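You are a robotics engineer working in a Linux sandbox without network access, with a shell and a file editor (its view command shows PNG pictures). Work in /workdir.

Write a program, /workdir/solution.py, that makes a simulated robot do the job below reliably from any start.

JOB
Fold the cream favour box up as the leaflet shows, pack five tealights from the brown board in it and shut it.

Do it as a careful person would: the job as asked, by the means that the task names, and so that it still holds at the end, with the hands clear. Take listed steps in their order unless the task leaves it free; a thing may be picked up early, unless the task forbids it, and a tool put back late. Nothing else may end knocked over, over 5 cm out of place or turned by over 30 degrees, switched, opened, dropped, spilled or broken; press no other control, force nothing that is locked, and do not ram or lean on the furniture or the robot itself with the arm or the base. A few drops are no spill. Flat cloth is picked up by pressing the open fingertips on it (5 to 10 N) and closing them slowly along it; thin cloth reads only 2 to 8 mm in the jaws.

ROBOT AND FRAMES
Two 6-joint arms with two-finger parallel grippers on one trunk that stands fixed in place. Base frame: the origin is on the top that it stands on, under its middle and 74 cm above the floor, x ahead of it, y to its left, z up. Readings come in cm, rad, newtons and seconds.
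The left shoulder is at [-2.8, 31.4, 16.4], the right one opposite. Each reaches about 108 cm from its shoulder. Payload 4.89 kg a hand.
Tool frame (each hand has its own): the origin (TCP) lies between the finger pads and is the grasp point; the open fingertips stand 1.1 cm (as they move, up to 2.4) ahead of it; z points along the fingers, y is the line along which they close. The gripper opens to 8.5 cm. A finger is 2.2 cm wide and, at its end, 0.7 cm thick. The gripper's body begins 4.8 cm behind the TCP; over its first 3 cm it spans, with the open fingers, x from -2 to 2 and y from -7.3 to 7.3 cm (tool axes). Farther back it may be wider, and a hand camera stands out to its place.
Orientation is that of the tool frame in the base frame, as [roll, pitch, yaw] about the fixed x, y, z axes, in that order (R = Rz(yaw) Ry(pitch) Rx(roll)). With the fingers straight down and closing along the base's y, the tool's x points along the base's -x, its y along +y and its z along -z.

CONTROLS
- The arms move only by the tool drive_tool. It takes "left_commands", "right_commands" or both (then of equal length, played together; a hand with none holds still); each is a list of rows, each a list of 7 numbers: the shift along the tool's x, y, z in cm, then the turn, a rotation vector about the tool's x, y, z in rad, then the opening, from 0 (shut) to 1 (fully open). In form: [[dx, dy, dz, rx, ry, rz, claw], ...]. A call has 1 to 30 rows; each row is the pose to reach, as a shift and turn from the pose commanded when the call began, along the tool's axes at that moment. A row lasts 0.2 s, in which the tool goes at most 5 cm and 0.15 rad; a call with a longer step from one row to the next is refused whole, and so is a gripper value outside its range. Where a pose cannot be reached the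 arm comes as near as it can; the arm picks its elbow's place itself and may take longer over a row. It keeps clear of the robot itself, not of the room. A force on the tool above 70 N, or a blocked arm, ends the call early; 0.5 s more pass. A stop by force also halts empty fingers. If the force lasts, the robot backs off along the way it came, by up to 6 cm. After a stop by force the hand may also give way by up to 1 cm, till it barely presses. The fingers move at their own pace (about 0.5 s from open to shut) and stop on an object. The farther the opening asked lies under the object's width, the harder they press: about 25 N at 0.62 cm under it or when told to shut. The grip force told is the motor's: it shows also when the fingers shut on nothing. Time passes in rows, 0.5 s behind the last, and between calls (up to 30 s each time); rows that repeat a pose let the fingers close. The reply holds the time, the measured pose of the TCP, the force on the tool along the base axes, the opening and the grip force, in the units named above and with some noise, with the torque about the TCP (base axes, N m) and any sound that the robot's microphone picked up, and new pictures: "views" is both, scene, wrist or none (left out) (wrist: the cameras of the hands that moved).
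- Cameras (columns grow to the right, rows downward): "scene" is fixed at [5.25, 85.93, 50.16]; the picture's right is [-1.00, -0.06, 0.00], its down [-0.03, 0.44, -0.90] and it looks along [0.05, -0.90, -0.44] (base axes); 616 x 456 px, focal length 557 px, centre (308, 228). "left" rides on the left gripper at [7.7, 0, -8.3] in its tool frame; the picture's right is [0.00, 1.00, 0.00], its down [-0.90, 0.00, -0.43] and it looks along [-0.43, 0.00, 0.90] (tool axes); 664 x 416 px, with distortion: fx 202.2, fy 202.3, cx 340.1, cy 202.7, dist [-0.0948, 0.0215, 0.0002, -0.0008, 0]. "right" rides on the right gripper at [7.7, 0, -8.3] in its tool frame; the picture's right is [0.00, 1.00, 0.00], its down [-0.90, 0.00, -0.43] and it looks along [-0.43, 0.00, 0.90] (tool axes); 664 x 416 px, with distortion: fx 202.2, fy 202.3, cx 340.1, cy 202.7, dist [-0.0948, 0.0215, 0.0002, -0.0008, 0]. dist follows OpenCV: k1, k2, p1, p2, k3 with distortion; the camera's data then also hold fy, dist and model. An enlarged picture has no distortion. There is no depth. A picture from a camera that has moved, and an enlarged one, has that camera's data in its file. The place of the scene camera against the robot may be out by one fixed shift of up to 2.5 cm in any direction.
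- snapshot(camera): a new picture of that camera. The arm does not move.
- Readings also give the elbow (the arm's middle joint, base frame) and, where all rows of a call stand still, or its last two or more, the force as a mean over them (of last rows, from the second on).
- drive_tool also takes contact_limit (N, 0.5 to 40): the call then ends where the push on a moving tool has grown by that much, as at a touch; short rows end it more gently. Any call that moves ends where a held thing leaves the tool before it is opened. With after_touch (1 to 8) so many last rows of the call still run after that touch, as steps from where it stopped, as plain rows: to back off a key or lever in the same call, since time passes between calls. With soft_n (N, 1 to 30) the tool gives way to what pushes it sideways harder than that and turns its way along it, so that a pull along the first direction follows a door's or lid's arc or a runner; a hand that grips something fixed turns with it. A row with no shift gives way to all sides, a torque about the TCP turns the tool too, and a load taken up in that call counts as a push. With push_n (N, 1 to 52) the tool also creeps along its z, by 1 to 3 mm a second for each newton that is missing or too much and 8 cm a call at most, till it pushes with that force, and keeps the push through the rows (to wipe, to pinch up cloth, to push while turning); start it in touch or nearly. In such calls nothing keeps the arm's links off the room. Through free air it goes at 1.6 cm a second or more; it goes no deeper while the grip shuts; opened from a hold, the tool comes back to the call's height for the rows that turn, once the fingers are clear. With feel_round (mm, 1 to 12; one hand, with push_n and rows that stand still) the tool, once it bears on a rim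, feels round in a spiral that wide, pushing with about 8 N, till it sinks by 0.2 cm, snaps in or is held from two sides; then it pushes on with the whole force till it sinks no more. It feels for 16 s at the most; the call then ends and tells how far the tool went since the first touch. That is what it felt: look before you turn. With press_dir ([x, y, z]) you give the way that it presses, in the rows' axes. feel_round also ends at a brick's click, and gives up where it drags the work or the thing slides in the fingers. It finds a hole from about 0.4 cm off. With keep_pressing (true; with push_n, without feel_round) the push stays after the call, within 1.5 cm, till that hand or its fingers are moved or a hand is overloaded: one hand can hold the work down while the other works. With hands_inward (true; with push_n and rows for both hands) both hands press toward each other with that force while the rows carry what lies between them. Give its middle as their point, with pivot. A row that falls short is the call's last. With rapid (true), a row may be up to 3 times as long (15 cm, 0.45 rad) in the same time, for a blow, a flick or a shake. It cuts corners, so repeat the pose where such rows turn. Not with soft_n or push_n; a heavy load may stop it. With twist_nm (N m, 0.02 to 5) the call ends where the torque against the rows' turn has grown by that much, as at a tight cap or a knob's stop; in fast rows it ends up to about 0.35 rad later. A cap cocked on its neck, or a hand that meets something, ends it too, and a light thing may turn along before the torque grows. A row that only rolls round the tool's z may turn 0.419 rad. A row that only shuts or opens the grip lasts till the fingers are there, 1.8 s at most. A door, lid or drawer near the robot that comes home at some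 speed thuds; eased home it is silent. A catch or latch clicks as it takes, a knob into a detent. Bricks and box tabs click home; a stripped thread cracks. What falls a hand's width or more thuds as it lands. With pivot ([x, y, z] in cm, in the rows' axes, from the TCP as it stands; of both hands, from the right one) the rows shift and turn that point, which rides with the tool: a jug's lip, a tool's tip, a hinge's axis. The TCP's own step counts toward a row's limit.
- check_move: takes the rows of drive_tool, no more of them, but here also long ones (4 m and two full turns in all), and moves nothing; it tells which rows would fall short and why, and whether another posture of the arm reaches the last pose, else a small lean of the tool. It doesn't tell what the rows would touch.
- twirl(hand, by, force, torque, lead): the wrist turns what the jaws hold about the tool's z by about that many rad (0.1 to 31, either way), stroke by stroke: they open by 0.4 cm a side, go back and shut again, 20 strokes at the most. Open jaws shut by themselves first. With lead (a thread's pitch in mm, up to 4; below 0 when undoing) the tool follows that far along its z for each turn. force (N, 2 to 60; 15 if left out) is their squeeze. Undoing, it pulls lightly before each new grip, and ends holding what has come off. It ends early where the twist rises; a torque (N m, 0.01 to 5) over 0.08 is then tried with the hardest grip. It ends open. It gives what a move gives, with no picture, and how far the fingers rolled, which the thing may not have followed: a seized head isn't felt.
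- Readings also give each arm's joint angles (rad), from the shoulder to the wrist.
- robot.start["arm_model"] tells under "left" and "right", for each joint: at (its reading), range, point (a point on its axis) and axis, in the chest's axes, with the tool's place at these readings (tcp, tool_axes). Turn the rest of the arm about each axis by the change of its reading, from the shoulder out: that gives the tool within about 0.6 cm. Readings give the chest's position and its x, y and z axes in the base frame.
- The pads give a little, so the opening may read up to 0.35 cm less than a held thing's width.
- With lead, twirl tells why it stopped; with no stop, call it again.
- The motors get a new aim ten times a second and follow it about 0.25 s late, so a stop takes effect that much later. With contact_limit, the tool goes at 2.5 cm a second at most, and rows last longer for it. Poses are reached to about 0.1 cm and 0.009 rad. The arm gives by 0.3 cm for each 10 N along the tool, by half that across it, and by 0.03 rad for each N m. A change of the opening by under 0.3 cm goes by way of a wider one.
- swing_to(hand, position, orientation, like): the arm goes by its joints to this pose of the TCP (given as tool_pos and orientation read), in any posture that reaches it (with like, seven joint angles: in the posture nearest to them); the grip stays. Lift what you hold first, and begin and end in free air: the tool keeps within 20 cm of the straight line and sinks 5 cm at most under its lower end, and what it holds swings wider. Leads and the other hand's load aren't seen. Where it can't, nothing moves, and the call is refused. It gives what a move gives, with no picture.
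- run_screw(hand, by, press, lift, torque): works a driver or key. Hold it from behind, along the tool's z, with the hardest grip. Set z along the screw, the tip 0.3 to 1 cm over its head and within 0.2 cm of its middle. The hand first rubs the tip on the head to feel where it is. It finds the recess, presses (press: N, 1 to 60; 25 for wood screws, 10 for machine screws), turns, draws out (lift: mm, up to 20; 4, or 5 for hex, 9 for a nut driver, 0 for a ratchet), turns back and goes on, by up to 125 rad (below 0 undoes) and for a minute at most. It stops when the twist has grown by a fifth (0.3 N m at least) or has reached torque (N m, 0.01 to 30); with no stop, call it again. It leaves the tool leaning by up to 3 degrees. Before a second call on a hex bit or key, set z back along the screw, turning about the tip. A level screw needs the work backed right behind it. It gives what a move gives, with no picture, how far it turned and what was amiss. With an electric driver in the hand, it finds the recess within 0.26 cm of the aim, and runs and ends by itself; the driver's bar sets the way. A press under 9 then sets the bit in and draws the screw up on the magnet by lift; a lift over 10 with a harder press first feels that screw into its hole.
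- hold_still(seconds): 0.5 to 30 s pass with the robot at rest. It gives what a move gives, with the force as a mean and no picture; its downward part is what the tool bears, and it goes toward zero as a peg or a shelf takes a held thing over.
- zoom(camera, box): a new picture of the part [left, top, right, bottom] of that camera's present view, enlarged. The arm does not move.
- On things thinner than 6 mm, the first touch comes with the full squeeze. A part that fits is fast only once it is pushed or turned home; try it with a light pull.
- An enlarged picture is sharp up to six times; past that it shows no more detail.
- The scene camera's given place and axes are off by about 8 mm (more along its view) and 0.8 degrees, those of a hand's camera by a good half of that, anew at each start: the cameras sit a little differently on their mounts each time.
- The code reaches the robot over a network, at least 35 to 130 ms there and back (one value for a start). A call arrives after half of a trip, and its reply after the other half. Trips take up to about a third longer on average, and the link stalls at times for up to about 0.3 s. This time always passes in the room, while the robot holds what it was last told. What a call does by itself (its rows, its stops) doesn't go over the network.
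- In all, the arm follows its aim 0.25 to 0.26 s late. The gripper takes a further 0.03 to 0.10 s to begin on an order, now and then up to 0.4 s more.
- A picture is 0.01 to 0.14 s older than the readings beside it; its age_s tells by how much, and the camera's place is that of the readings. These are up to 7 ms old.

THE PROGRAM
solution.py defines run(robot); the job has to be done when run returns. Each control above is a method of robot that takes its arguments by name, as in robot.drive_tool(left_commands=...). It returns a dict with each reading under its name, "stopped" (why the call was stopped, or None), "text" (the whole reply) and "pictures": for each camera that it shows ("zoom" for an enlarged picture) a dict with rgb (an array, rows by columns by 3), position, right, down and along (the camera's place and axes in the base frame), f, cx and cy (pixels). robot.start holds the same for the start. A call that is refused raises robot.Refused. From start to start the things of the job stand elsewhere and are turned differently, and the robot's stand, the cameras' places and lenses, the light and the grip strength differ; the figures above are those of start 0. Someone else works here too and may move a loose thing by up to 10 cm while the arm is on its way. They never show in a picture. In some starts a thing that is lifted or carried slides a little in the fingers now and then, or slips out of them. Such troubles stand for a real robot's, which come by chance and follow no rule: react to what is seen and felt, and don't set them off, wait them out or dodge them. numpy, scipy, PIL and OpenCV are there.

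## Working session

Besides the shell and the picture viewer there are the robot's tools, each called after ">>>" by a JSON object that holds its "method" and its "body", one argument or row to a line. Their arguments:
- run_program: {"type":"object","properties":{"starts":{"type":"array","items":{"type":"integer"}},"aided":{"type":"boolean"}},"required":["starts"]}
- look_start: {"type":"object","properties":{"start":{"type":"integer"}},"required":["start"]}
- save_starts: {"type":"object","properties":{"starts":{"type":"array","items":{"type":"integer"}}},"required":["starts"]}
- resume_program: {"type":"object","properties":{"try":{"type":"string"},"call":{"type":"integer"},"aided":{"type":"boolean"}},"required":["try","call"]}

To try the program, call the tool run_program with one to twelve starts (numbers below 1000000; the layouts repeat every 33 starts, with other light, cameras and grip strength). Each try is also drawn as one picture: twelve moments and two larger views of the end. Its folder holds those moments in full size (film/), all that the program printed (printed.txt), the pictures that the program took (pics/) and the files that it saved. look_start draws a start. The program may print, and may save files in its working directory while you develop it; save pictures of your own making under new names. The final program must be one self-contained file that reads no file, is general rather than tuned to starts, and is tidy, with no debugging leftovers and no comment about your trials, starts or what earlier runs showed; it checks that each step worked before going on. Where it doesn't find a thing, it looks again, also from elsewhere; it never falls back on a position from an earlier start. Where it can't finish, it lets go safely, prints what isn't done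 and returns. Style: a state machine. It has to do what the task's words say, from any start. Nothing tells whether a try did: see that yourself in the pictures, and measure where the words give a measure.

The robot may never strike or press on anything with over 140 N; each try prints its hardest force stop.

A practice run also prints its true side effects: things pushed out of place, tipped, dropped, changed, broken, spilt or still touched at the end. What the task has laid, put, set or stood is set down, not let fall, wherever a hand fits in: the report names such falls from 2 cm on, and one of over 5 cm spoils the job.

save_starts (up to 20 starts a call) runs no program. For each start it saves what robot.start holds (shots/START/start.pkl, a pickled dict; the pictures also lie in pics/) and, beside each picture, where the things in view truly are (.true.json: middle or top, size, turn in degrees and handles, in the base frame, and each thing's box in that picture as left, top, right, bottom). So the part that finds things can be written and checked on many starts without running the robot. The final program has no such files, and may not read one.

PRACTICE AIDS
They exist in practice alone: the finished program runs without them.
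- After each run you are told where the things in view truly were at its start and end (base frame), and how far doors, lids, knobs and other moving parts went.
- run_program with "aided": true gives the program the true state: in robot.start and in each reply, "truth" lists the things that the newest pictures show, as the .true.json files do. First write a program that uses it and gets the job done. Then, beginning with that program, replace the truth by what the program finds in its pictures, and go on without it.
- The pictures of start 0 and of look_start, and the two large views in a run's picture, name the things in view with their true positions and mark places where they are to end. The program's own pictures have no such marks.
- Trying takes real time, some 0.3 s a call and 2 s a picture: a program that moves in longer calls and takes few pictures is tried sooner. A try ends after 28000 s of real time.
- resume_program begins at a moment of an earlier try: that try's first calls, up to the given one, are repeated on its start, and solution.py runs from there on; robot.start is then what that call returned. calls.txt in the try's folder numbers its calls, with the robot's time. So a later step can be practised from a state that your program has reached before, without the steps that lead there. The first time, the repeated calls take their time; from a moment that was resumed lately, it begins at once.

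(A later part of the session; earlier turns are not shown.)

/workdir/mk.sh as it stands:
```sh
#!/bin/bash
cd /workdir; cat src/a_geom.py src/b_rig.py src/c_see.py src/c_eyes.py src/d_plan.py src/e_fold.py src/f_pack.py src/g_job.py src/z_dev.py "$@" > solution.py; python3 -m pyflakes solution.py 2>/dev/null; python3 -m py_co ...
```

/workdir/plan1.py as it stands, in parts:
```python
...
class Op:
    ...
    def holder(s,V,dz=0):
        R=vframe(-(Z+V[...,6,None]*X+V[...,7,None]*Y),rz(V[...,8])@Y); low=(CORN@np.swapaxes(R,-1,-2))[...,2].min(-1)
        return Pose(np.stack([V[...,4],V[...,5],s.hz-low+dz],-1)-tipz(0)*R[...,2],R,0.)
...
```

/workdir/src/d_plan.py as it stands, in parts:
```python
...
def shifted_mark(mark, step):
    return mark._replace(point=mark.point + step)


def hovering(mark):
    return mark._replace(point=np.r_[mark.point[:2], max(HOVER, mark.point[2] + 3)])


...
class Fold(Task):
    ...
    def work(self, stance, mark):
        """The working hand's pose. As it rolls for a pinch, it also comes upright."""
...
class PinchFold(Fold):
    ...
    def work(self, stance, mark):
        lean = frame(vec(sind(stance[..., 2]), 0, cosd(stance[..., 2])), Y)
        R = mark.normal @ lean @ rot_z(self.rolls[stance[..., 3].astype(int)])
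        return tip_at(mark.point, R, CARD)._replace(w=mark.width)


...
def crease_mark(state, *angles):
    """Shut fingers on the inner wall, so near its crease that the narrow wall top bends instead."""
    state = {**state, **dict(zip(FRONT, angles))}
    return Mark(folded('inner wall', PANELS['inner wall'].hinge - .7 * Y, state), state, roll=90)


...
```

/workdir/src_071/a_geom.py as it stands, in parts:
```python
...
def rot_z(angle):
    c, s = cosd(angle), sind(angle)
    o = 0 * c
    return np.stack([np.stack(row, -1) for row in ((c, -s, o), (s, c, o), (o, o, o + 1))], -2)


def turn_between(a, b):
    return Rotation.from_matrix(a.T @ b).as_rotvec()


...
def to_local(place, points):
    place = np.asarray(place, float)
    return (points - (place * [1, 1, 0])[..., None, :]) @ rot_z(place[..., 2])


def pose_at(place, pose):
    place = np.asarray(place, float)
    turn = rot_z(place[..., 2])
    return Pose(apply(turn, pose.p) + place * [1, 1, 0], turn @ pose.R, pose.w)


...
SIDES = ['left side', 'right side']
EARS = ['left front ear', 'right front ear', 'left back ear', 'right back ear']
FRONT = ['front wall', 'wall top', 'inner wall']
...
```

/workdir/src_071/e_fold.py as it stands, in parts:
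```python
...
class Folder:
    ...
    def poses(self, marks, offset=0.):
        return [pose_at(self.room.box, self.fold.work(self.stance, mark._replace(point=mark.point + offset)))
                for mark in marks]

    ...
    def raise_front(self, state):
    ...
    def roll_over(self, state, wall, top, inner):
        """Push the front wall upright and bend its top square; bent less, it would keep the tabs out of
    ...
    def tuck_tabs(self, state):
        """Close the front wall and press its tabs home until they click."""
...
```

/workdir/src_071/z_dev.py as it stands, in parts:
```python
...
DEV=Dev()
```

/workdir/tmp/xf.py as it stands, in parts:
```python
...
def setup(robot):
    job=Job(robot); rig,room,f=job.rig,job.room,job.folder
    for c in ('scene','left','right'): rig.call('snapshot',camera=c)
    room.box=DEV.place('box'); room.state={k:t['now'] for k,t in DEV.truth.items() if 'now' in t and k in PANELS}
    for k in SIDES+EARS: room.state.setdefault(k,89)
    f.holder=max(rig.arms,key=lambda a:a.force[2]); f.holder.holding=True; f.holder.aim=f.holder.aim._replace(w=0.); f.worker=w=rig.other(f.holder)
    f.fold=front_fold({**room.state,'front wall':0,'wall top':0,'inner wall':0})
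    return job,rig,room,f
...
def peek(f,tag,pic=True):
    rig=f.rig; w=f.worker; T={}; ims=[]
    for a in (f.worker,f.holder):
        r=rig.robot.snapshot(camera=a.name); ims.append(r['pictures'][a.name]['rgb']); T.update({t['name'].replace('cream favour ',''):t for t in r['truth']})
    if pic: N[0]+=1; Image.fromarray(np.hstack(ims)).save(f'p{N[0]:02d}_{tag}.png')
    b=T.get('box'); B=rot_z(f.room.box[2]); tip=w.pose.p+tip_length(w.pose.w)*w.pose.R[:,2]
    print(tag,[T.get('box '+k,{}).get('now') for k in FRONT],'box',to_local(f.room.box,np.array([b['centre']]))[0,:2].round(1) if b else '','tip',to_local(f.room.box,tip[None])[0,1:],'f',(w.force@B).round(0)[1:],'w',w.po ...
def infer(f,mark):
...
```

```bash
cd /workdir; cat > tmp/x2.py <<'P'
def run(robot):
    job,rig,room,f=setup(robot); state=room.state
    for k in FRONT: state.setdefault(k,0)
    print({k:state[k] for k in SIDES+EARS}, f.worker.name, 'holder', to_local(room.box,f.holder.pose.p[None]))
    DEV.say=lambda f,tag: peek(f,tag)
    f.worker.aim=f.worker.aim._replace(w=0.)
    infer(f,hovering(f.fold.marks[0])); peek(f,'start')
    f.raise_front(state); peek(f,'raised')
    f.roll_over(state,42,22,18)
    f.tuck_tabs(state); print(rig.sounds); peek(f,'end')
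P
./mk.sh tmp/xf.py tmp/x2.py; cat tools/mo.py; python3 tools/mo.py 'runs/071_start2021/pics/2[0-3]*.png'
```

```text
import sys,glob
from PIL import Image
fs=[f for a in sys.argv[1:] for f in sorted(glob.glob(a))]
ims=[]
for f in fs:
    im=Image.open(f); a=im.crop((190,130,490,380)); b=im.crop((664,0,1328,416)).resize((399,250)); m=Image.new('RGB',(700,250)); m.paste(a,(0,0)); m.paste(b,(300,0)); ims.append(m)
m=Image.new('RGB',(1400,250*((len(ims)+1)//2)))
for i,im in enumerate(ims): m.paste(im,((i%2)*700,(i//2)*250))
m.save('/workdir/tmp/m1.png')
```

>>> {"method": "resume_program", "body": {
  "try": "071_start2021",
  "call": 202,
  "aided": true
}}

```text
start 2021: the program crashed; ended at 478 s after 27 calls; force stops 0; side effects: favour is still touched; picture: runs/072_start2021/film.png
truly, at the start (base frame, cm): cream favour box middle [9.5, 24.8, 0.2], turned -178.0 degrees; tealight middle [12.3, -27.8, 1.9], turned -33.0 degrees; cream favour box inside top [9.5, 24.7, 0.3], turned -178.0 degrees; tealight middle [16.7, -19.7, 1.9], turned 1.0 degrees; tealight middle [12.1, -11.8, 1.9], turned 18.0 degrees; tealight middle [21.3, -27.6, 1.9], turned -16.0 degrees; tealight middle [21.1, -11.6, 1.9], turned 35.0 degrees; box leaflet middle [41.9, 22.4, 13.3], turned -86.0 degrees; cream favour box left lid wing middle [20.4, 6.8, 0.2], turned to 0.0 degrees (shut 90.0, open 0.0)
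truly, at the end (base frame, cm): cream favour box middle [11.3, 15.2, 0.1], turned 133.0 degrees; cream favour box inside top [11.1, 15.1, 0.3], turned 133.0 degrees; tealight middle [21.3, -27.6, 1.9], turned -16.0 degrees; cream favour box right back ear middle [2.6, 15.0, 2.8], turned to 86.6 degrees (shut 90.0, open 0.0); cream favour box inner wall middle [19.5, 22.9, 7.2], turned to 4.4 degrees (shut 90.0, open 0.0); cream favour box right side middle [5.3, 21.5, 2.8], turned to 88.9 degrees (shut 90.0, open 0.0); cream favour box back wall middle [4.4, 8.8, 0.2], turned to 0.3 degrees (shut 90.0, open 0.0); cream favour box wall top middle [18.8, 22.2, 4.5], turned to 18.2 degrees (shut 90.0, open 0.0); cream favour box right front ear middle [12.0, 23.8, 2.9], turned to 89.0 degrees (shut 90.0, open 0.0); cream favour box left back ear middle [10.4, 6.5, 2.9], turned to 85.7 degrees (shut 90.0, open 0.0); cream favour box front wall middle [17.4, 20.9, 2.2], turned to 48.7 degrees (shut 90.0, open 0.0); cream favour box left front ear middle [19.8, 15.3, 2.9], turned to 89.4 degrees (shut 90.0, open 0.0); cream favour box left side middle [17.2, 8.8, 2.8], turned to 88.9 degrees (shut 90.0, open 0.0); cream favour box lid middle [-2.0, 2.8, 0.2], turned to -0.0 degrees (shut 90.0, open 0.0); cream favour box right lid wing middle [-9.1, 10.0, 0.2], turned to 0.2 degrees (shut 90.0, open 0.0); box leaflet middle [41.9, 22.4, 13.3], turned -86.0 degrees
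truly, parts that move: cream favour box left lid wing turns from 90 (shut) to 0 (open) degrees: 0 at the start, 0 to 0 on the way, 0 at the end; cream favour box back wall turns from 90 (shut) to 0 (open) degrees: -0 at the start, -0.2 to 0.9 on the way, 0.3 at the end; cream favour box right back ear turns from 90 (shut) to 0 (open) degrees: 0 at the start, -61.2 to 149.4 on the way, 86.6 at the end; cream favour box lid turns from 90 (shut) to 0 (open) degrees: -0 at the start, -0.2 to 0.7 on the way, -0 at the end; cream favour box left back ear turns from 90 (shut) to 0 (open) degrees: 0 at the start, -48.5 to 147.7 on the way, 85.7 at the end; cream favour box right side turns from 90 (shut) to 0 (open) degrees: -0 at the start, -0 to 155.6 on the way, 88.9 at the end; cream favour box left side turns from 90 (shut) to 0 (open) degrees: -0 at the start, -0 to 151.9 on the way, 88.9 at the end; cream favour box right lid wing turns from 90 (shut) to 0 (open) degrees: 0 at the start, 0 to 0.2 on the way, 0.2 at the end
{'left side': 88.9, 'right side': 89.2, 'left front ear': 88.7, 'right front ear': 86.5, 'left back ear': 85.7, 'right back ear': 86.7} right holder [[4.34 3.59 2.75]]
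stance [ -0.49  -4.   -18.65   0.5 ] offset y,z [ 0.45 -0.15] cost 0.82
start [0.3, -0.0, -0.0] box [0. 0.] tip [-19.68   9.15] f [-0. -0.] w 0.0 0.0
preload [0.6, -0.0, -0.0] box [0. 0.] tip [-18.81   0.43] f [-2.  0.] w 0.0 0.0
preload [0.4, 0.3, 0.3] box [-0.   0.1] tip [-18.73   0.44] f [-10.   0.] w 0.0 0.0
stroke 1 [2.8, 29.4, 16.3] box [-0.1  0.2] tip [-16.7    4.73] f [-7.  3.] w 0.0 0.0
preload [-0.1, 9.9, 2.3] box [-0.1  0.2] tip [-18.54   0.53] f [-7.  1.] w 0.0 0.0
stroke 2 [1.3, 33.7, 16.0] box [-0.   0.3] tip [-16.7    3.82] f [-5.  3.] w 0.0 0.0
up [90.5, 36.8, 13.2] box [-0.   0.3] tip [-4.5  8.4] f [-2.  3.] w 0.0 0.0
Traceback (most recent call last):
  File "solution.py", line 2200, in run
    f.raise_front(state); peek(f,'raised')
    ~~~~~~~~~~~~~^^^^^^^
  File "solution.py", line 1681, in raise_front
    self.follow([behind._replace(roll=roll, width=0.) for roll in range(0, 91, 15)])
    ~~~~~~~~~~~^^^^^^^^^^^^^^^^^^^^^^^^^^^^^^^^^^^^^^^^^^^^^^^^^^^^^^^^^^^^^^^^^^^^^
  File "solution.py", line 1577, in follow
    self.rig.play({self.worker: self.poses(marks, offset)}, **options)
    ~~~~~~~~~~~~~^^^^^^^^^^^^^^^^^^^^^^^^^^^^^^^^^^^^^^^^^^^^^^^^^^^^^
  File "solution.py", line 500, in play
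    raise Trouble(stopped)
<run_path>.Trouble: a pose was out of reach
```

```bash
cd /workdir; cat > tmp/x2.py <<'P'
def infer2(f,mark,k):
    w=f.worker
    def miss(x):
        p=pose_at(f.room.box+[0,0,x[4]],f.fold.work(np.array([x[0],x[3],x[1],k,0,0,0,0,0]),shifted_mark(mark,x[2]*Y)))
        return np.r_[p.p-w.pose.p,20*turn_between(p.R,w.pose.R)]
    s=optimize.least_squares(miss,np.array([0,0,0,-4.,0])); x=s.x
    f.stance=np.array([x[0],x[3],x[1],k,0,0,0,0,0]); print('stance',f.stance[:4],'offset y',x[2],'yaw',x[4],'cost',round(s.cost,3))
    f.room.box=f.room.box+[0,0,x[4]]+rot_z(f.room.box[2])@(x[2]*Y)
def run(robot):
    job,rig,room,f=setup(robot); state=room.state
    for k in FRONT: state.setdefault(k,0)
    DEV.say=lambda f,tag: peek(f,tag)
    f.worker.aim=f.worker.aim._replace(w=0.)
    infer2(f,hovering(f.fold.marks[0]),2.5); peek(f,'start')
    f.raise_front(state); peek(f,'raised')
    f.roll_over(state,42,22,18)
    f.tuck_tabs(state); print(rig.sounds); peek(f,'end')
P
./mk.sh tmp/xf.py tmp/x2.py
```

```text
(no output)
```

>>> {"method": "resume_program", "body": {
  "try": "071_start2021",
  "call": 202,
  "aided": true
}}

```text
start 2021: the program ran to its end; ended at 512 s after 70 calls; force stops 0; side effects: favour is still touched; picture: runs/073_start2021/film.png
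truly, at the start (base frame, cm): cream favour box middle [9.5, 24.8, 0.2], turned -178.0 degrees; tealight middle [12.3, -27.8, 1.9], turned -33.0 degrees; cream favour box inside top [9.5, 24.7, 0.3], turned -178.0 degrees; tealight middle [16.7, -19.7, 1.9], turned 1.0 degrees; tealight middle [12.1, -11.8, 1.9], turned 18.0 degrees; tealight middle [21.3, -27.6, 1.9], turned -16.0 degrees; tealight middle [21.1, -11.6, 1.9], turned 35.0 degrees; box leaflet middle [41.9, 22.4, 13.3], turned -86.0 degrees; cream favour box left lid wing middle [20.4, 6.8, 0.2], turned to 0.0 degrees (shut 90.0, open 0.0)
truly, at the end (base frame, cm): cream favour box middle [11.4, 15.3, 0.1], turned 134.0 degrees; cream favour box inside top [11.3, 15.2, 0.3], turned 134.0 degrees; tealight middle [21.1, -11.6, 1.9], turned 35.0 degrees; cream favour box right back ear middle [2.8, 15.0, 2.8], turned to 86.6 degrees (shut 90.0, open 0.0); cream favour box right side middle [5.4, 21.6, 2.8], turned to 90.0 degrees (shut 90.0, open 0.0); cream favour box back wall middle [4.7, 8.9, 0.2], turned to 0.3 degrees (shut 90.0, open 0.0); cream favour box wall top middle [16.0, 19.7, 5.5], turned to 86.6 degrees (shut 90.0, open 0.0); cream favour box inner wall middle [15.7, 19.5, 2.9], turned to 92.6 degrees (shut 90.0, open 0.0); cream favour box left back ear middle [10.7, 6.7, 2.8], turned to 85.7 degrees (shut 90.0, open 0.0); cream favour box front wall middle [16.2, 20.0, 2.8], turned to 89.5 degrees (shut 90.0, open 0.0); cream favour box left front ear middle [19.9, 15.6, 2.8], turned to 89.6 degrees (shut 90.0, open 0.0); cream favour box left side middle [17.4, 9.1, 2.8], turned to 89.9 degrees (shut 90.0, open 0.0); cream favour box lid middle [-1.7, 2.8, 0.2], turned to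 -0.1 degrees (shut 90.0, open 0.0); cream favour box right lid wing middle [-8.9, 9.9, 0.2], turned to 0.2 degrees (shut 90.0, open 0.0); cream favour box left lid wing middle [5.2, -4.8, 0.2], turned to 0.0 degrees (shut 90.0, open 0.0); cream favour box lid flap middle [-7.7, -3.0, 0.2], turned to -0.0 degrees (shut 90.0, open 0.0)
truly, parts that move: cream favour box left lid wing turns from 90 (shut) to 0 (open) degrees: 0 at the start, 0 to 0 on the way, 0 at the end; cream favour box right back ear turns from 90 (shut) to 0 (open) degrees: 86.7 at the start, 86.6 to 86.7 on the way, 86.6 at the end; cream favour box right side turns from 90 (shut) to 0 (open) degrees: 89.2 at the start, 88.9 to 90 on the way, 90 at the end; cream favour box back wall turns from 90 (shut) to 0 (open) degrees: 0.3 at the start, 0.3 to 0.3 on the way, 0.3 at the end; cream favour box right front ear turns from 90 (shut) to 0 (open) degrees: 86.5 at the start, 86.5 to 90.1 on the way, 89.6 at the end; cream favour box left back ear turns from 90 (shut) to 0 (open) degrees: 85.7 at the start, 85.7 to 85.7 on the way, 85.7 at the end; cream favour box inner wall turns from 90 (shut) to 0 (open) degrees: -0 at the start, -0 to 110.2 on the way, 92.6 at the end; cream favour box wall top turns from 90 (shut) to 0 (open) degrees: -0 at the start, -0 to 98 on the way, 86.6 at the end
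stance [ -0.51  -7.66 -18.76   2.5 ] offset y 0.27208754934971174 yaw 0.0938471380120279 cost 0.019
start [0.3, -0.0, -0.0] box [-0.  -0.3] tip [-19.96   9.16] f [ 0. -0.] w 0.01 0.0
preload [0.2, 0.3, 0.3] box [-0.1 -0.2] tip [-19.02   0.48] f [-8.  2.] w 0.01 0.0
stroke 1 [3.9, 27.1, 16.6] box [-0.  -0.1] tip [-17.1    4.81] f [-8.  2.] w 0.01 0.0
preload [-0.1, 8.8, 2.8] box [-0.  -0.1] tip [-18.9    0.74] f [-7.  2.] w 0.01 0.0
stroke 2 [-0.1, 33.6, 17.0] box [-0.  -0.1] tip [-17.12   3.96] f [-9.  5.] w 0.01 0.0
up [82.5, 52.9, 14.8] box [-0.1 -0.1] tip [-4.23  8.42] f [0. 3.] w 0.01 0.0
raised [43.8, 27.7, 5.4] box [-0.1 -0.1] tip [-13.75   9.47] f [0. 0.] w 0.01 0.0
crease [90.5, 49.9, 7.4] box [-0.1 -0.1] tip [-6.21  6.49] f [-1. 10.] w 0.01 0.0
relax [90.5, 44.7, 7.4] box [-0.1 -0.1] tip [-6.3   6.63] f [-4.  3.] w 0.01 0.0
flat [87.3, 90.4, 7.3] box [-0.1 -0.1] tip [-6.31  5.89] f [ 1. 19.] w 0.01 0.0
relax [90.2, 58.3, 6.7] box [-0.1 -0.1] tip [-5.9   6.55] f [-1.  1.] w 0.01 0.0
flat [82.8, 95.0, 6.9] box [-0.1 -0.1] tip [-6.34  5.86] f [ 2. 17.] w 0.01 0.0
trap [78.3, 75.0, 7.5] box [-0.1 -0.1] tip [-7.78  5.6 ] f [-1.  2.] w 4.18 4.2
catch [89.9, 92.0, 10.5] box [-0.1 -0.1] tip [-4.93  5.15] f [-0.  3.] w 4.21 4.2
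low [90.4, 97.9, 58.9] box [-0.1 -0.1] tip [-5.79  2.03] f [3. 3.] w 2.64 2.66
shut [89.8, 73.9, 106.3] box [-0.1 -0.2] tip [-6.57  2.23] f [ 3. -0.] w 0.94 0.0
down [89.7, 77.5, 102.9] box [-0.1 -0.2] tip [-6.59  2.19] f [ 4. 14.] w 0.96 0.65
loose [89.6, 78.5, 100.5] box [-0.1 -0.2] tip [-6.53  1.81] f [ 0. -1.] w 2.69 2.7
home [89.4, 86.1, 93.1] box [-0.1 -0.2] tip [-6.48  5.92] f [ 6. 21.] w 0.02 0.0
heard: click, click
end [89.5, 86.6, 92.6] box [-0.1 -0.2] tip [-5.2  10.95] f [-0.  0.] w 0.02 0.0
```

```bash
cd /workdir; python3 - <<'P'
from PIL import Image
fs=['238_left','239_right','276_right','285_left','286_right','327_right','337_left','338_right','357_right','368_right','387_right','452_right']
m=Image.new('RGB',(500*3,313*4))
for i,f in enumerate(fs): m.paste(Image.open(f'runs/071_start2021/pics/{f}.png').resize((500,313)),((i%3)*500,(i//3)*313))
m.save('tmp/m1.png')
P
sed -n 1,219p src/b_rig.py
```

```text
# ---------------------------------------------------------------- moving

class Arm:
    def __init__(self, name, reply):
        self.name, self.side = name, 1 if name == 'right' else -1
        self.holding = False
        self.white, self.camera_error = None, np.zeros(6)
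        self.read(reply)
        self.aim = self.pose

    def read(self, reply):
        def get(key):
            return np.array(reply[f'{self.name}_{key}'], float)
        axes = Rotation.from_euler('xyz', get('orientation')).as_matrix()
        self.pose = Pose(get('tool_pos'), axes, float(np.clip(get('gripper_width'), 0, 8.5)))
        self.force = get('ft_force')
        self.q = np.delete(get('joint angles'), 2)

    def spheres(self):
        return forward(self.side, self.q, self.pose.w)[1]


class Rig:
    """Both arms, moved along checked paths."""

    def __init__(self, robot, room):
        self.robot, self.room = robot, room
        self.arms = [Arm('left', robot.start), Arm('right', robot.start)]
        self.rng = np.random.default_rng(0)
        self.time, self.sounds = 0, ''

    def other(self, arm):
        return self.arms[arm is self.arms[0]]

    def call(self, name, **arguments):
        try:
            reply = getattr(self.robot, name)(**arguments)
        except self.robot.Refused as why:
            raise Trouble(f'{name} was refused: {why}')
        DEV.called(name, reply)  #DEV
        self.time = reply.get('time', self.time)
        self.sounds += ''.join(re.findall(r'heard:.*', reply['text']))
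        for arm in self.arms:
            if arm.name + '_tool_pos' in reply:
                arm.read(reply)
        return reply

    def play(self, paths, step=4., turn=.14, wait=0, **options):
        """Move the arms through poses. A hand that holds the card down keeps pressing meanwhile.
        Returns whether a contact limit ended the move."""
        count = len(next(iter(paths.values())))
        paths = {**{arm: [arm.aim] * count for arm in self.arms if arm.holding}, **paths}
        rows = {arm: [arm.aim] for arm in paths}
        for i in range(count):
            legs = {arm: (rows[arm][-1], path[i], turn_between(rows[arm][-1].R, path[i].R))
                    for arm, path in paths.items()}
            n = int(max(max(norm(b.p - a.p) / step, norm(r) / turn) for a, b, r in legs.values()) + .999) or 1
            for arm, (a, b, r) in legs.items():
                rows[arm] += [Pose(a.p + (b.p - a.p) * t, a.R @ Rotation.from_rotvec(r * t).as_matrix(), b.w)
                              for t in np.arange(1, n + 1) / n]
        rows = {arm: poses[1:] + poses[-1:] * wait for arm, poses in rows.items()}
        while any(rows.values()):
            n = min(next((i for i, pose in enumerate(poses[:30]) if norm(turn_between(arm.aim.R, pose.R)) > 2.6),
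                         min(30, len(poses))) for arm, poses in rows.items())
            commands = {arm.name + '_commands': [
                [*map(float, arm.aim.R.T @ (p - arm.aim.p)), *map(float, turn_between(arm.aim.R, R)), float(w / 8.5)]
                for p, R, w in poses[:n]] for arm, poses in rows.items()}
            reply = self.call('drive_tool', views='none', **commands, **options)
            stopped = reply['stopped'] or ('out of reach' in reply['text'] and 'a pose was out of reach')
            if not stopped:
                for arm in rows:
                    arm.aim, rows[arm] = rows[arm][n - 1], rows[arm][n:]
                continue
            DEV.log('   stop:', stopped[:400], '|', DEV.extra(reply), *[a.q for a in rows])  #DEV
            for arm in rows:
                arm.aim = arm.pose._replace(w=arm.aim.w)
            if 'left the tool' in stopped:
                done = int(re.search(r'row (\d+)', stopped)[1]) - 1
                return self.play({arm: poses[done:] for arm, poses in rows.items()}, 4.9, .149, **options)
            if 'as much as was asked' in stopped:
                return True
            raise Trouble(stopped)
        return False

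    def spheres_at(self, arm, poses):
        """The arm's spheres at these poses, and the room round each."""
        poses = Pose(*map(np.array, zip(*poses)))
        q, usable = inverse(arm.side, poses)
        spheres = forward(arm.side, q, poses.w)[1]
        return spheres, np.where(usable, self.room.arm_gap(spheres), -20)

    def path_gap(self, arm, poses, places=None):
        """The room round an arm along these poses, with the other arm parked at its best. If the box
        goes along, places tells where it is at each pose."""
        spheres, gap = self.spheres_at(arm, poses)
        q = inverse(arm.side, Pose(*map(np.array, zip(*poses))))[0]
        if gap.min() < 0 or abs(np.diff(q, axis=0)).max(initial=0) > 2:
            return min(gap.min(), -1)
        return min(gap.min(), shoulder_gap(spheres, self.room.card(places)).min(),
                   self.parkings(self.other(arm), spheres[::3], places)[2].max() - 1)

    def parkings(self, arm, others, places=None):
        """Raised postures of an arm: joint angles, poses, and their gaps to these spheres of the other arm."""
        q = np.array([[q1, -.12, bend, bend - .12, np.pi / 2, np.clip(arm.q[5], -1.5, 1.5)]
                      for q1 in (1.7, 1.3, .9, .5, 0, -.4) for bend in (1.2, .7)])
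        poses, spheres = forward(arm.side, q)
        free = np.minimum(self.room.arm_gap(spheres), shoulder_gap(spheres, self.room.card(places).reshape(-1, 3)))
        return q, poses, np.where(free > 1.5, arm_gap(others[:, None], spheres[None]).min(0), -20)

    def route(self, arm, goal, width, margin):
        """Joint angles along a free way to goal, by two random trees; None if there is none."""
        start, others, card = arm.q, self.other(arm).spheres(), self.room.card()

        def line(a, b):
            return np.linspace(a, b, int(abs(a - b).max() / .04) + 2)

        def clearance(q):
            spheres = forward(arm.side, q, width)[1]
            hand, radii = spheres[:, WRIST:], RADII[WRIST:]
            return least(self.room.arm_gap(spheres), arm_gap(spheres, others), (hand[..., 2] - radii).min(-1) - 6,
                         gaps(hand, radii, card, 0), shoulder_gap(spheres, card) + 1)

        def free(q):
            need = least(margin, ends[0] - .3 + 4 * abs(q - start).max(1), ends[1] - .3 + 4 * abs(q - goal).max(1))
            return (clearance(q) > need) & (joint_room(q) > min(-.08, joint_room(start) - .03))

        def nearest(tree, q):
            return min(tree, key=lambda branch: abs(branch[-1] - q).sum())

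        ends = clearance(np.array([start, goal]))
        if arm_gap(forward(arm.side, goal, width)[1], others) < .2:
            return None
        trees, way = [[[start]], [[goal]]], [start, goal]
        if not free(line(start, goal)).all():
            for i in range(600):
                growing, facing = trees[i % 2], trees[1 - i % 2]
                q = growing[self.rng.integers(len(growing))][-1] + self.rng.normal(size=6) * [.4, .3, .3, .3, .2, .4]
                branch = nearest(growing, q)
                leg = line(branch[-1], q)
                reached = np.cumprod(free(leg)).sum()
                if reached < 3:
                    continue
                growing.append(branch + [leg[reached - 1]])
                meeting = nearest(facing, leg[reached - 1])
                if free(line(leg[reached - 1], meeting[-1])).all():
                    way = (growing[-1] + meeting[::-1])[::-1 if i % 2 else 1]
                    break
            else:
                return None
        legs, i = [], 0
        while i < len(way) - 1:
            j = next((j for j in range(len(way) - 1, i + 1, -1) if free(line(way[i], way[j])).all()), i + 1)
            legs.append(line(way[i], way[j]))
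            i = j
        return np.concatenate(legs)

    def travel(self, arm, goal, depth=2):
        """Bring a hand through free air to a pose. The arms make way for each other up to depth times over."""
        q, usable = inverse(arm.side, goal)
        if not usable:
            raise Trouble('a pose is out of reach')
        for margin in (3, 1.5):
            way = self.route(arm, q, max(goal.w, arm.pose.w), margin)
            if way is not None:
                break
        else:
            if not depth or self.other(arm).holding:
                raise Trouble(f'no free way for the {arm.name} arm')
            self.park(self.other(arm), forward(arm.side, np.linspace(arm.q, q, 8))[1], depth - 1)
            return self.travel(arm, goal, 0)
        p, R, _ = forward(arm.side, way)[0]
        rows = [0]
        for i in range(1, len(way) - 1):
            if norm(p[i + 1] - p[rows[-1]]) > 4.8 or norm(turn_between(R[rows[-1]], R[i + 1])) > .148:
                rows.append(i)
        self.play({arm: [Pose(p[i], R[i], goal.w) for i in rows[1:]] + [goal]}, 4.9, .149, wait=1)
        arm.aim = arm.pose._replace(w=goal.w)

    def draw_in(self):
        """Swing both arms in until they are over the table, short of the wall, and only then raise them."""
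        for arm in self.arms:
            poses, spheres = forward(arm.side, arm.q + np.outer(np.arange(0, 1.8, .05), np.eye(6)[0]))
            inside = np.argmax((abs(spheres[:, ELBOW:, 1]) + RADII[ELBOW:]).max(1) < 56)
            points = np.clip(poses.p[:inside + 1], [-np.inf, -np.inf, 30], [max(arm.pose.p[0], 45), np.inf, np.inf])
            self.play({arm: [Pose(p, R, 0.) for p, R in zip(points, poses.R)]})
        self.play({arm: [shifted(arm.aim, (44 - arm.aim.p[2]) * Z)] for arm in self.arms})

    def withdraw(self, arm):
        """Loosen the fingers of a hand that is low down, and lift it: straight up, or else away from the other."""
        pressing, arm.holding = arm.holding, False
        if arm.pose.p[2] > 16:
            return
        if not pressing and arm.pose.p[2] < 9:
            self.play({arm: [arm.aim._replace(w=min(arm.pose.w + 1.2, 8.5))]}, wait=3)
        away, rise = unit((arm.pose.p - self.other(arm).pose.p) * [1, 1, 0]), max(12 - arm.aim.p[2], 2)
        ways = [[shifted(arm.aim, t * rise * direction / direction[2]) for t in (.1, .3, .6, 1)]
                for direction in (Z, -arm.aim.R[:, 2], Z + .5 * away, Z + away)]

        def room_along(way):
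            spheres, gap = self.spheres_at(arm, way)
            return min(gap.min(), arm_gap(spheres, self.other(arm).spheres()).min(), .8)
        self.play({arm: max(ways, key=room_along)}, 2.)

    def park(self, arm, others, depth=1, places=None):
        """Take an arm up out of the way of these spheres of the other arm."""
        q, poses, gap = self.parkings(arm, others, places)
        blocked = self.parkings(arm, self.other(arm).spheres()[None])[2] < 2
        effort = .3 * abs(q - arm.q).max(1) + abs(q[:, 0] - .6) + blocked * (2 if depth else 30)
        best = np.argmax(least(3 * gap - 6, gap, 7) - effort)
        self.travel(arm, Pose(poses.p[best], poses.R[best], 0.), depth)

    def make_way(self, arm, poses, places=None):
        """Park the other arm if it stands near these poses, or near the box at these places."""
        spheres, idle = self.spheres_at(arm, poses)[0], self.other(arm)
        card = self.room.card(places).reshape(-1, 3)
        if arm_gap(spheres, idle.spheres()).min() < 5 or shoulder_gap(idle.spheres(), card) < 2:
            self.park(idle, spheres, places=places)
```

View /workdir/tmp/m1.png

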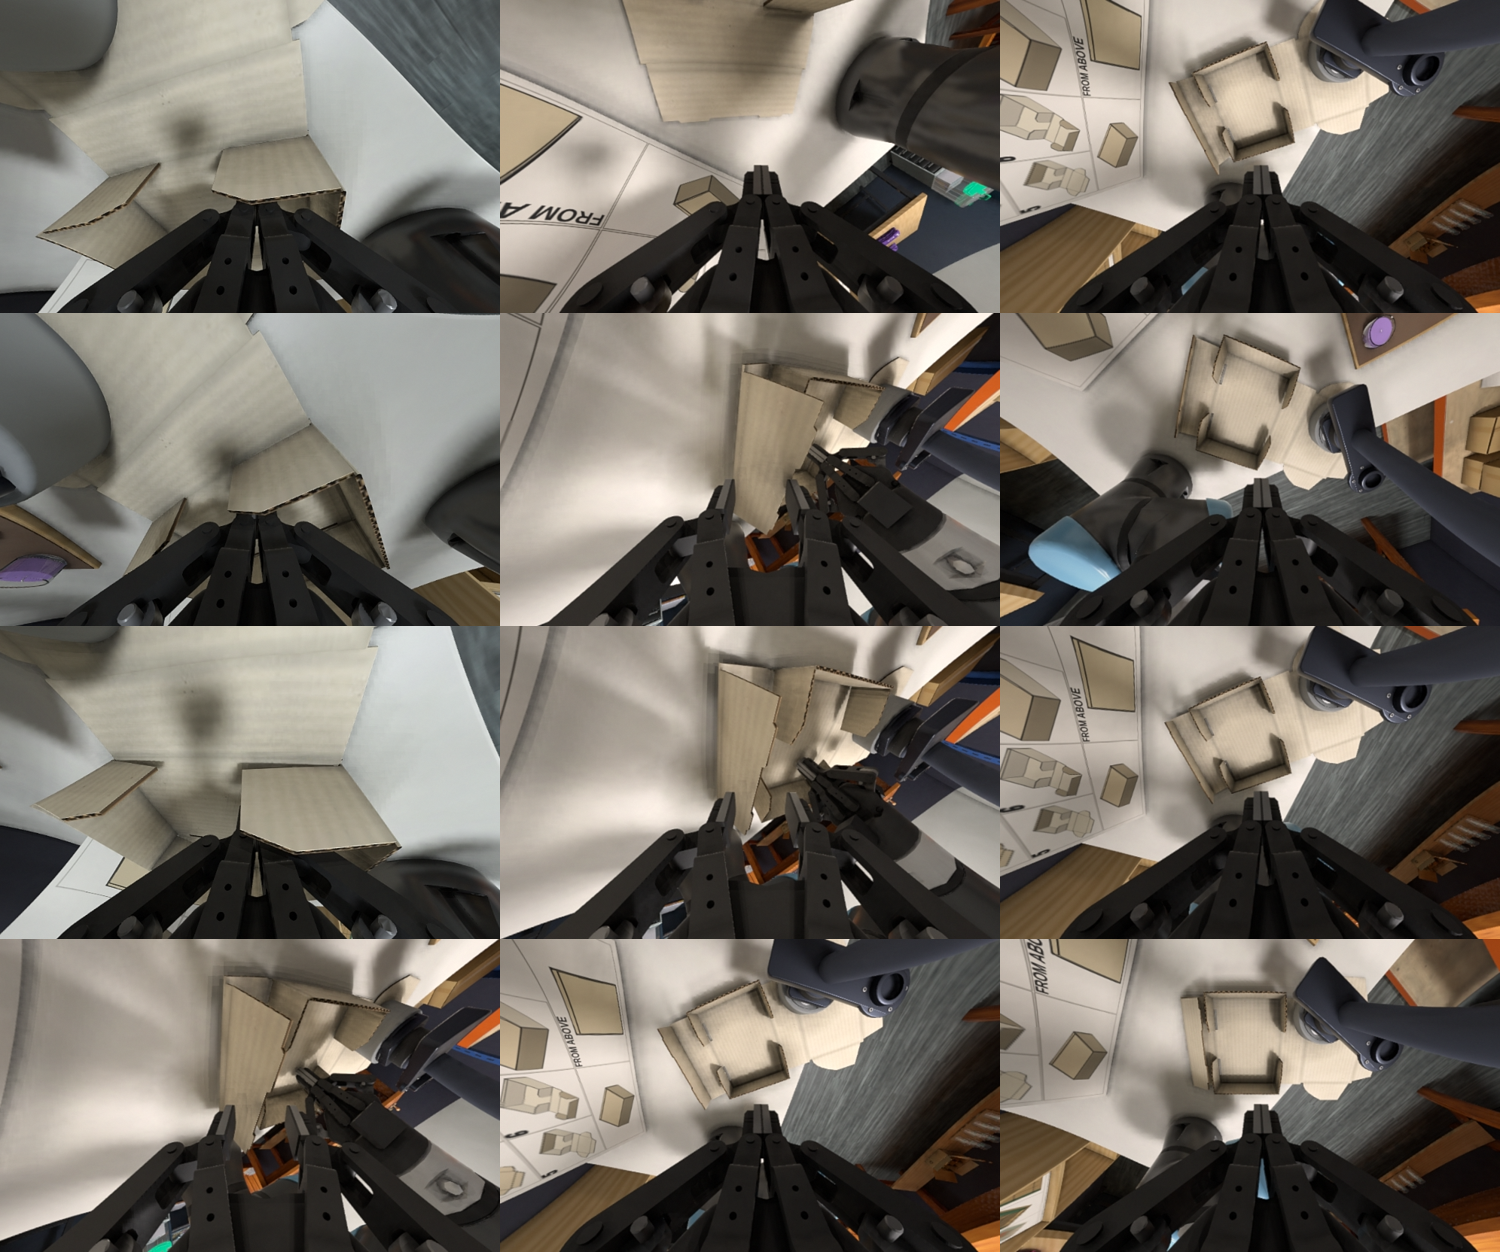

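```bash
cd /workdir; cat > tmp/x3.py <<'P'
def run(robot):
    job,rig,room,f=setup(robot); state=room.state
    DEV.say=lambda f,tag: peek(f,tag)
    f.worker.aim=f.worker.aim._replace(w=0.)
    infer(f,hovering(crease_mark(state, 20, 10, 5))); peek(f,'start')
    f.roll_over(state,42,22,18)
    f.tuck_tabs(state); print(rig.sounds); peek(f,'end')
P
./mk.sh tmp/xf.py tmp/x3.py
```

```text
(no output)
```

>>> {"method": "resume_program", "body": {
  "try": "071_start2021",
  "call": 212,
  "aided": true
}}

```text
start 2021: the program crashed; ended at 478 s after 6 calls; force stops 0; side effects: favour is still touched; picture: runs/074_start2021/film.png
truly, at the start (base frame, cm): cream favour box middle [9.5, 24.8, 0.2], turned -178.0 degrees; tealight middle [12.3, -27.8, 1.9], turned -33.0 degrees; cream favour box inside top [9.5, 24.7, 0.3], turned -178.0 degrees; tealight middle [16.7, -19.7, 1.9], turned 1.0 degrees; tealight middle [12.1, -11.8, 1.9], turned 18.0 degrees; tealight middle [21.3, -27.6, 1.9], turned -16.0 degrees; tealight middle [21.1, -11.6, 1.9], turned 35.0 degrees; box leaflet middle [41.9, 22.4, 13.3], turned -86.0 degrees; cream favour box left lid wing middle [20.4, 6.8, 0.2], turned to 0.0 degrees (shut 90.0, open 0.0)
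truly, at the end (base frame, cm): cream favour box middle [11.3, 15.2, 0.1], turned 133.0 degrees; tealight middle [12.3, -27.8, 1.9], turned -33.0 degrees; cream favour box inside top [11.2, 15.1, 0.3], turned 133.0 degrees; tealight middle [21.3, -27.6, 1.9], turned -16.0 degrees; cream favour box right back ear middle [2.6, 15.0, 2.8], turned to 86.6 degrees (shut 90.0, open 0.0); cream favour box inner wall middle [19.5, 23.0, 7.2], turned to 3.6 degrees (shut 90.0, open 0.0); cream favour box right side middle [5.3, 21.6, 2.8], turned to 88.9 degrees (shut 90.0, open 0.0); cream favour box back wall middle [4.5, 8.8, 0.2], turned to 0.2 degrees (shut 90.0, open 0.0); cream favour box wall top middle [18.8, 22.3, 4.4], turned to 20.6 degrees (shut 90.0, open 0.0); cream favour box right front ear middle [12.0, 23.8, 2.9], turned to 89.0 degrees (shut 90.0, open 0.0); cream favour box left back ear middle [10.5, 6.5, 2.9], turned to 85.7 degrees (shut 90.0, open 0.0); cream favour box front wall middle [17.4, 21.0, 2.1], turned to 47.4 degrees (shut 90.0, open 0.0); cream favour box left front ear middle [19.9, 15.4, 2.9], turned to 89.4 degrees (shut 90.0, open 0.0); cream favour box left side middle [17.2, 8.9, 2.8], turned to 88.9 degrees (shut 90.0, open 0.0); cream favour box lid middle [-1.9, 2.8, 0.2], turned to -0.0 degrees (shut 90.0, open 0.0); cream favour box right lid wing middle [-9.1, 10.0, 0.2], turned to 0.2 degrees (shut 90.0, open 0.0)
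truly, parts that move: cream favour box left lid wing turns from 90 (shut) to 0 (open) degrees: 0 at the start, 0 to 0 on the way, 0 at the end; cream favour box right back ear turns from 90 (shut) to 0 (open) degrees: 86.7 at the start, 86.6 to 86.7 on the way, 86.6 at the end; cream favour box right side turns from 90 (shut) to 0 (open) degrees: 89.2 at the start, 88.9 to 89.2 on the way, 88.9 at the end; cream favour box back wall turns from 90 (shut) to 0 (open) degrees: 0.3 at the start, 0.2 to 0.3 on the way, 0.2 at the end; cream favour box right front ear turns from 90 (shut) to 0 (open) degrees: 86.5 at the start, 86.5 to 89.6 on the way, 89 at the end; cream favour box left back ear turns from 90 (shut) to 0 (open) degrees: 85.7 at the start, 85.7 to 85.7 on the way, 85.7 at the end; cream favour box inner wall turns from 90 (shut) to 0 (open) degrees: -0 at the start, -0 to 15.6 on the way, 3.6 at the end; cream favour box wall top turns from 90 (shut) to 0 (open) degrees: -0 at the start, -0 to 40 on the way, 20.6 at the end
stance [ 0.  -4.   0.   1.5] offset y,z [0. 0.] cost 22.64
start [47.4, 20.6, 3.6] box [0. 0.] tip [-14.09   9.5 ] f [ 0. -0.] w 0.01 0.0
Traceback (most recent call last):
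  File "solution.py", line 2198, in run
    f.roll_over(state,42,22,18)
    ~~~~~~~~~~~^^^^^^^^^^^^^^^^
  File "solution.py", line 1689, in roll_over
    self.follow([hovering(behind), behind] + [crease_mark(state, *angles) for angles in rising]
    ~~~~~~~~~~~^^^^^^^^^^^^^^^^^^^^^^^^^^^^^^^^^^^^^^^^^^^^^^^^^^^^^^^^^^^^^^^^^^^^^^^^^^^^^^^^
  File "solution.py", line 1577, in follow
    self.rig.play({self.worker: self.poses(marks, offset)}, **options)
    ~~~~~~~~~~~~~^^^^^^^^^^^^^^^^^^^^^^^^^^^^^^^^^^^^^^^^^^^^^^^^^^^^^
  File "solution.py", line 500, in play
    raise Trouble(stopped)
<run_path>.Trouble: a pose was out of reach
```

```bash
cd /workdir; cat > tmp/x3.py <<'P'
def adopt(f,stance,mark):
    w=f.worker; f.stance=np.array([*stance,0,0,0,0,0])
    d=w.pose.p-f.poses([mark])[0].p; print('offset',d@rot_z(f.room.box[2]), turn_between(w.pose.R,f.poses([mark])[0].R))
    f.room.box=f.room.box+d*[1,1,0]
def run(robot):
    job,rig,room,f=setup(robot); state=room.state
    DEV.say=lambda f,tag: peek(f,tag)
    f.worker.aim=f.worker.aim._replace(w=0.)
    adopt(f,(-0.51,-7.66,-18.76,2.5),hovering(crease_mark(state, 20, 10, 5))); peek(f,'start')
    f.roll_over(state,42,22,18)
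    f.tuck_tabs(state); print(rig.sounds); peek(f,'end')
P
./mk.sh tmp/xf.py tmp/x3.py
```

```text
(no output)
```

>>> {"method": "resume_program", "body": {
  "try": "071_start2021",
  "call": 212,
  "aided": true
}}

```text
start 2021: the program crashed; ended at 498 s after 30 calls; force stops 0; side effects: favour is still touched; favour front is still touched; favour roll is still touched; favour inner is still touched; picture: runs/075_start2021/film.png
truly, at the start (base frame, cm): cream favour box middle [9.5, 24.8, 0.2], turned -178.0 degrees; tealight middle [12.3, -27.8, 1.9], turned -33.0 degrees; cream favour box inside top [9.5, 24.7, 0.3], turned -178.0 degrees; tealight middle [16.7, -19.7, 1.9], turned 1.0 degrees; tealight middle [12.1, -11.8, 1.9], turned 18.0 degrees; tealight middle [21.3, -27.6, 1.9], turned -16.0 degrees; tealight middle [21.1, -11.6, 1.9], turned 35.0 degrees; box leaflet middle [41.9, 22.4, 13.3], turned -86.0 degrees; cream favour box left lid wing middle [20.4, 6.8, 0.2], turned to 0.0 degrees (shut 90.0, open 0.0)
truly, at the end (base frame, cm): cream favour box middle [11.2, 15.0, 0.1], turned 132.0 degrees; cream favour box inside top [11.1, 14.9, 0.3], turned 132.0 degrees; tealight middle [21.3, -27.6, 1.9], turned -16.0 degrees; cream favour box wall top middle [16.1, 19.4, 5.4], turned to 95.5 degrees (shut 90.0, open 0.0); cream favour box front wall middle [16.3, 19.6, 2.8], turned to 86.9 degrees (shut 90.0, open 0.0); cream favour box inner wall middle [14.0, 17.5, 4.8], turned to 11.3 degrees (shut 90.0, open 0.0); cream favour box right back ear middle [2.6, 14.9, 2.8], turned to 86.6 degrees (shut 90.0, open 0.0); cream favour box right side middle [5.4, 21.4, 2.8], turned to 89.8 degrees (shut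 90.0, open 0.0); cream favour box left front ear middle [19.8, 15.0, 2.8], turned to 89.4 degrees (shut 90.0, open 0.0); cream favour box back wall middle [4.3, 8.8, 0.2], turned to 0.3 degrees (shut 90.0, open 0.0); cream favour box left back ear middle [10.2, 6.4, 2.8], turned to 85.7 degrees (shut 90.0, open 0.0); cream favour box left side middle [17.0, 8.6, 2.8], turned to 89.8 degrees (shut 90.0, open 0.0); cream favour box lid middle [-2.2, 2.9, 0.2], turned to -0.1 degrees (shut 90.0, open 0.0); cream favour box right lid wing middle [-9.2, 10.2, 0.2], turned to 0.2 degrees (shut 90.0, open 0.0); cream favour box left lid wing middle [4.4, -4.9, 0.2], turned to 0.0 degrees (shut 90.0, open 0.0); cream favour box lid flap middle [-8.4, -2.7, 0.2], turned to -0.0 degrees (shut 90.0, open 0.0)
truly, parts that move: cream favour box left lid wing turns from 90 (shut) to 0 (open) degrees: 0 at the start, 0 to 0 on the way, 0 at the end; cream favour box right back ear turns from 90 (shut) to 0 (open) degrees: 86.6 at the start, 86.6 to 86.6 on the way, 86.6 at the end; cream favour box inner wall turns from 90 (shut) to 0 (open) degrees: 3.6 at the start, 3.6 to 11.3 on the way, 11.3 at the end; cream favour box right side turns from 90 (shut) to 0 (open) degrees: 88.9 at the start, 88.5 to 89.8 on the way, 89.8 at the end; cream favour box back wall turns from 90 (shut) to 0 (open) degrees: 0.2 at the start, 0.2 to 0.3 on the way, 0.3 at the end; cream favour box wall top turns from 90 (shut) to 0 (open) degrees: 20.6 at the start, 20.6 to 95.5 on the way, 95.5 at the end; cream favour box right front ear turns from 90 (shut) to 0 (open) degrees: 89 at the start, 89 to 102.8 on the way, 89.4 at the end; cream favour box left back ear turns from 90 (shut) to 0 (open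) degrees: 85.7 at the start, 85.7 to 85.7 on the way, 85.7 at the end
offset [ 0.48 -0.54  0.14] [0.   0.   0.01]
start [47.4, 20.6, 3.6] box [-0.5  0.5] tip [-13.55   9.5 ] f [ 0. -0.] w 0.01 0.0
crease [90.5, 45.0, 5.0] box [-0.5  0.5] tip [-5.96  6.33] f [-3. 10.] w 0.01 0.0
relax [90.5, 40.3, 5.0] box [-0.5  0.5] tip [-6.    6.46] f [-5.  2.] w 0.01 0.0
flat [90.5, 50.4, 3.8] box [-0.5  0.5] tip [-6.21  5.98] f [-5. 26.] w 0.01 0.0
relax [90.9, 40.6, 3.8] box [-0.5  0.7] tip [-5.74  6.54] f [-5.  1.] w 0.01 0.0
flat [90.6, 50.1, 3.9] box [-0.5  0.7] tip [-6.07  5.96] f [-6. 22.] w 0.01 0.0
trap [90.5, 33.0, 4.5] box [-0.6  0.8] tip [-7.48  5.51] f [-3.  2.] w 4.19 4.2
catch [90.5, 60.0, 10.9] box [-0.6  0.8] tip [-4.77  4.91] f [-3.  4.] w 4.5 4.2
low [86.9, 95.5, 11.3] box [-0.6  0.8] tip [-5.49  2.48] f [ 4. 17.] w 3.5 2.66
Traceback (most recent call last):
  File "solution.py", line 2203, in run
    f.tuck_tabs(state); print(rig.sounds); peek(f,'end')
    ~~~~~~~~~~~^^^^^^^
  File "solution.py", line 1740, in tuck_tabs
    self.pinch_front(state)
    ~~~~~~~~~~~~~~~~^^^^^^^
  File "solution.py", line 1725, in pinch_front
    raise Trouble('a finger is caught on the front wall')
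<run_path>.Trouble: a finger is caught on the front wall
```

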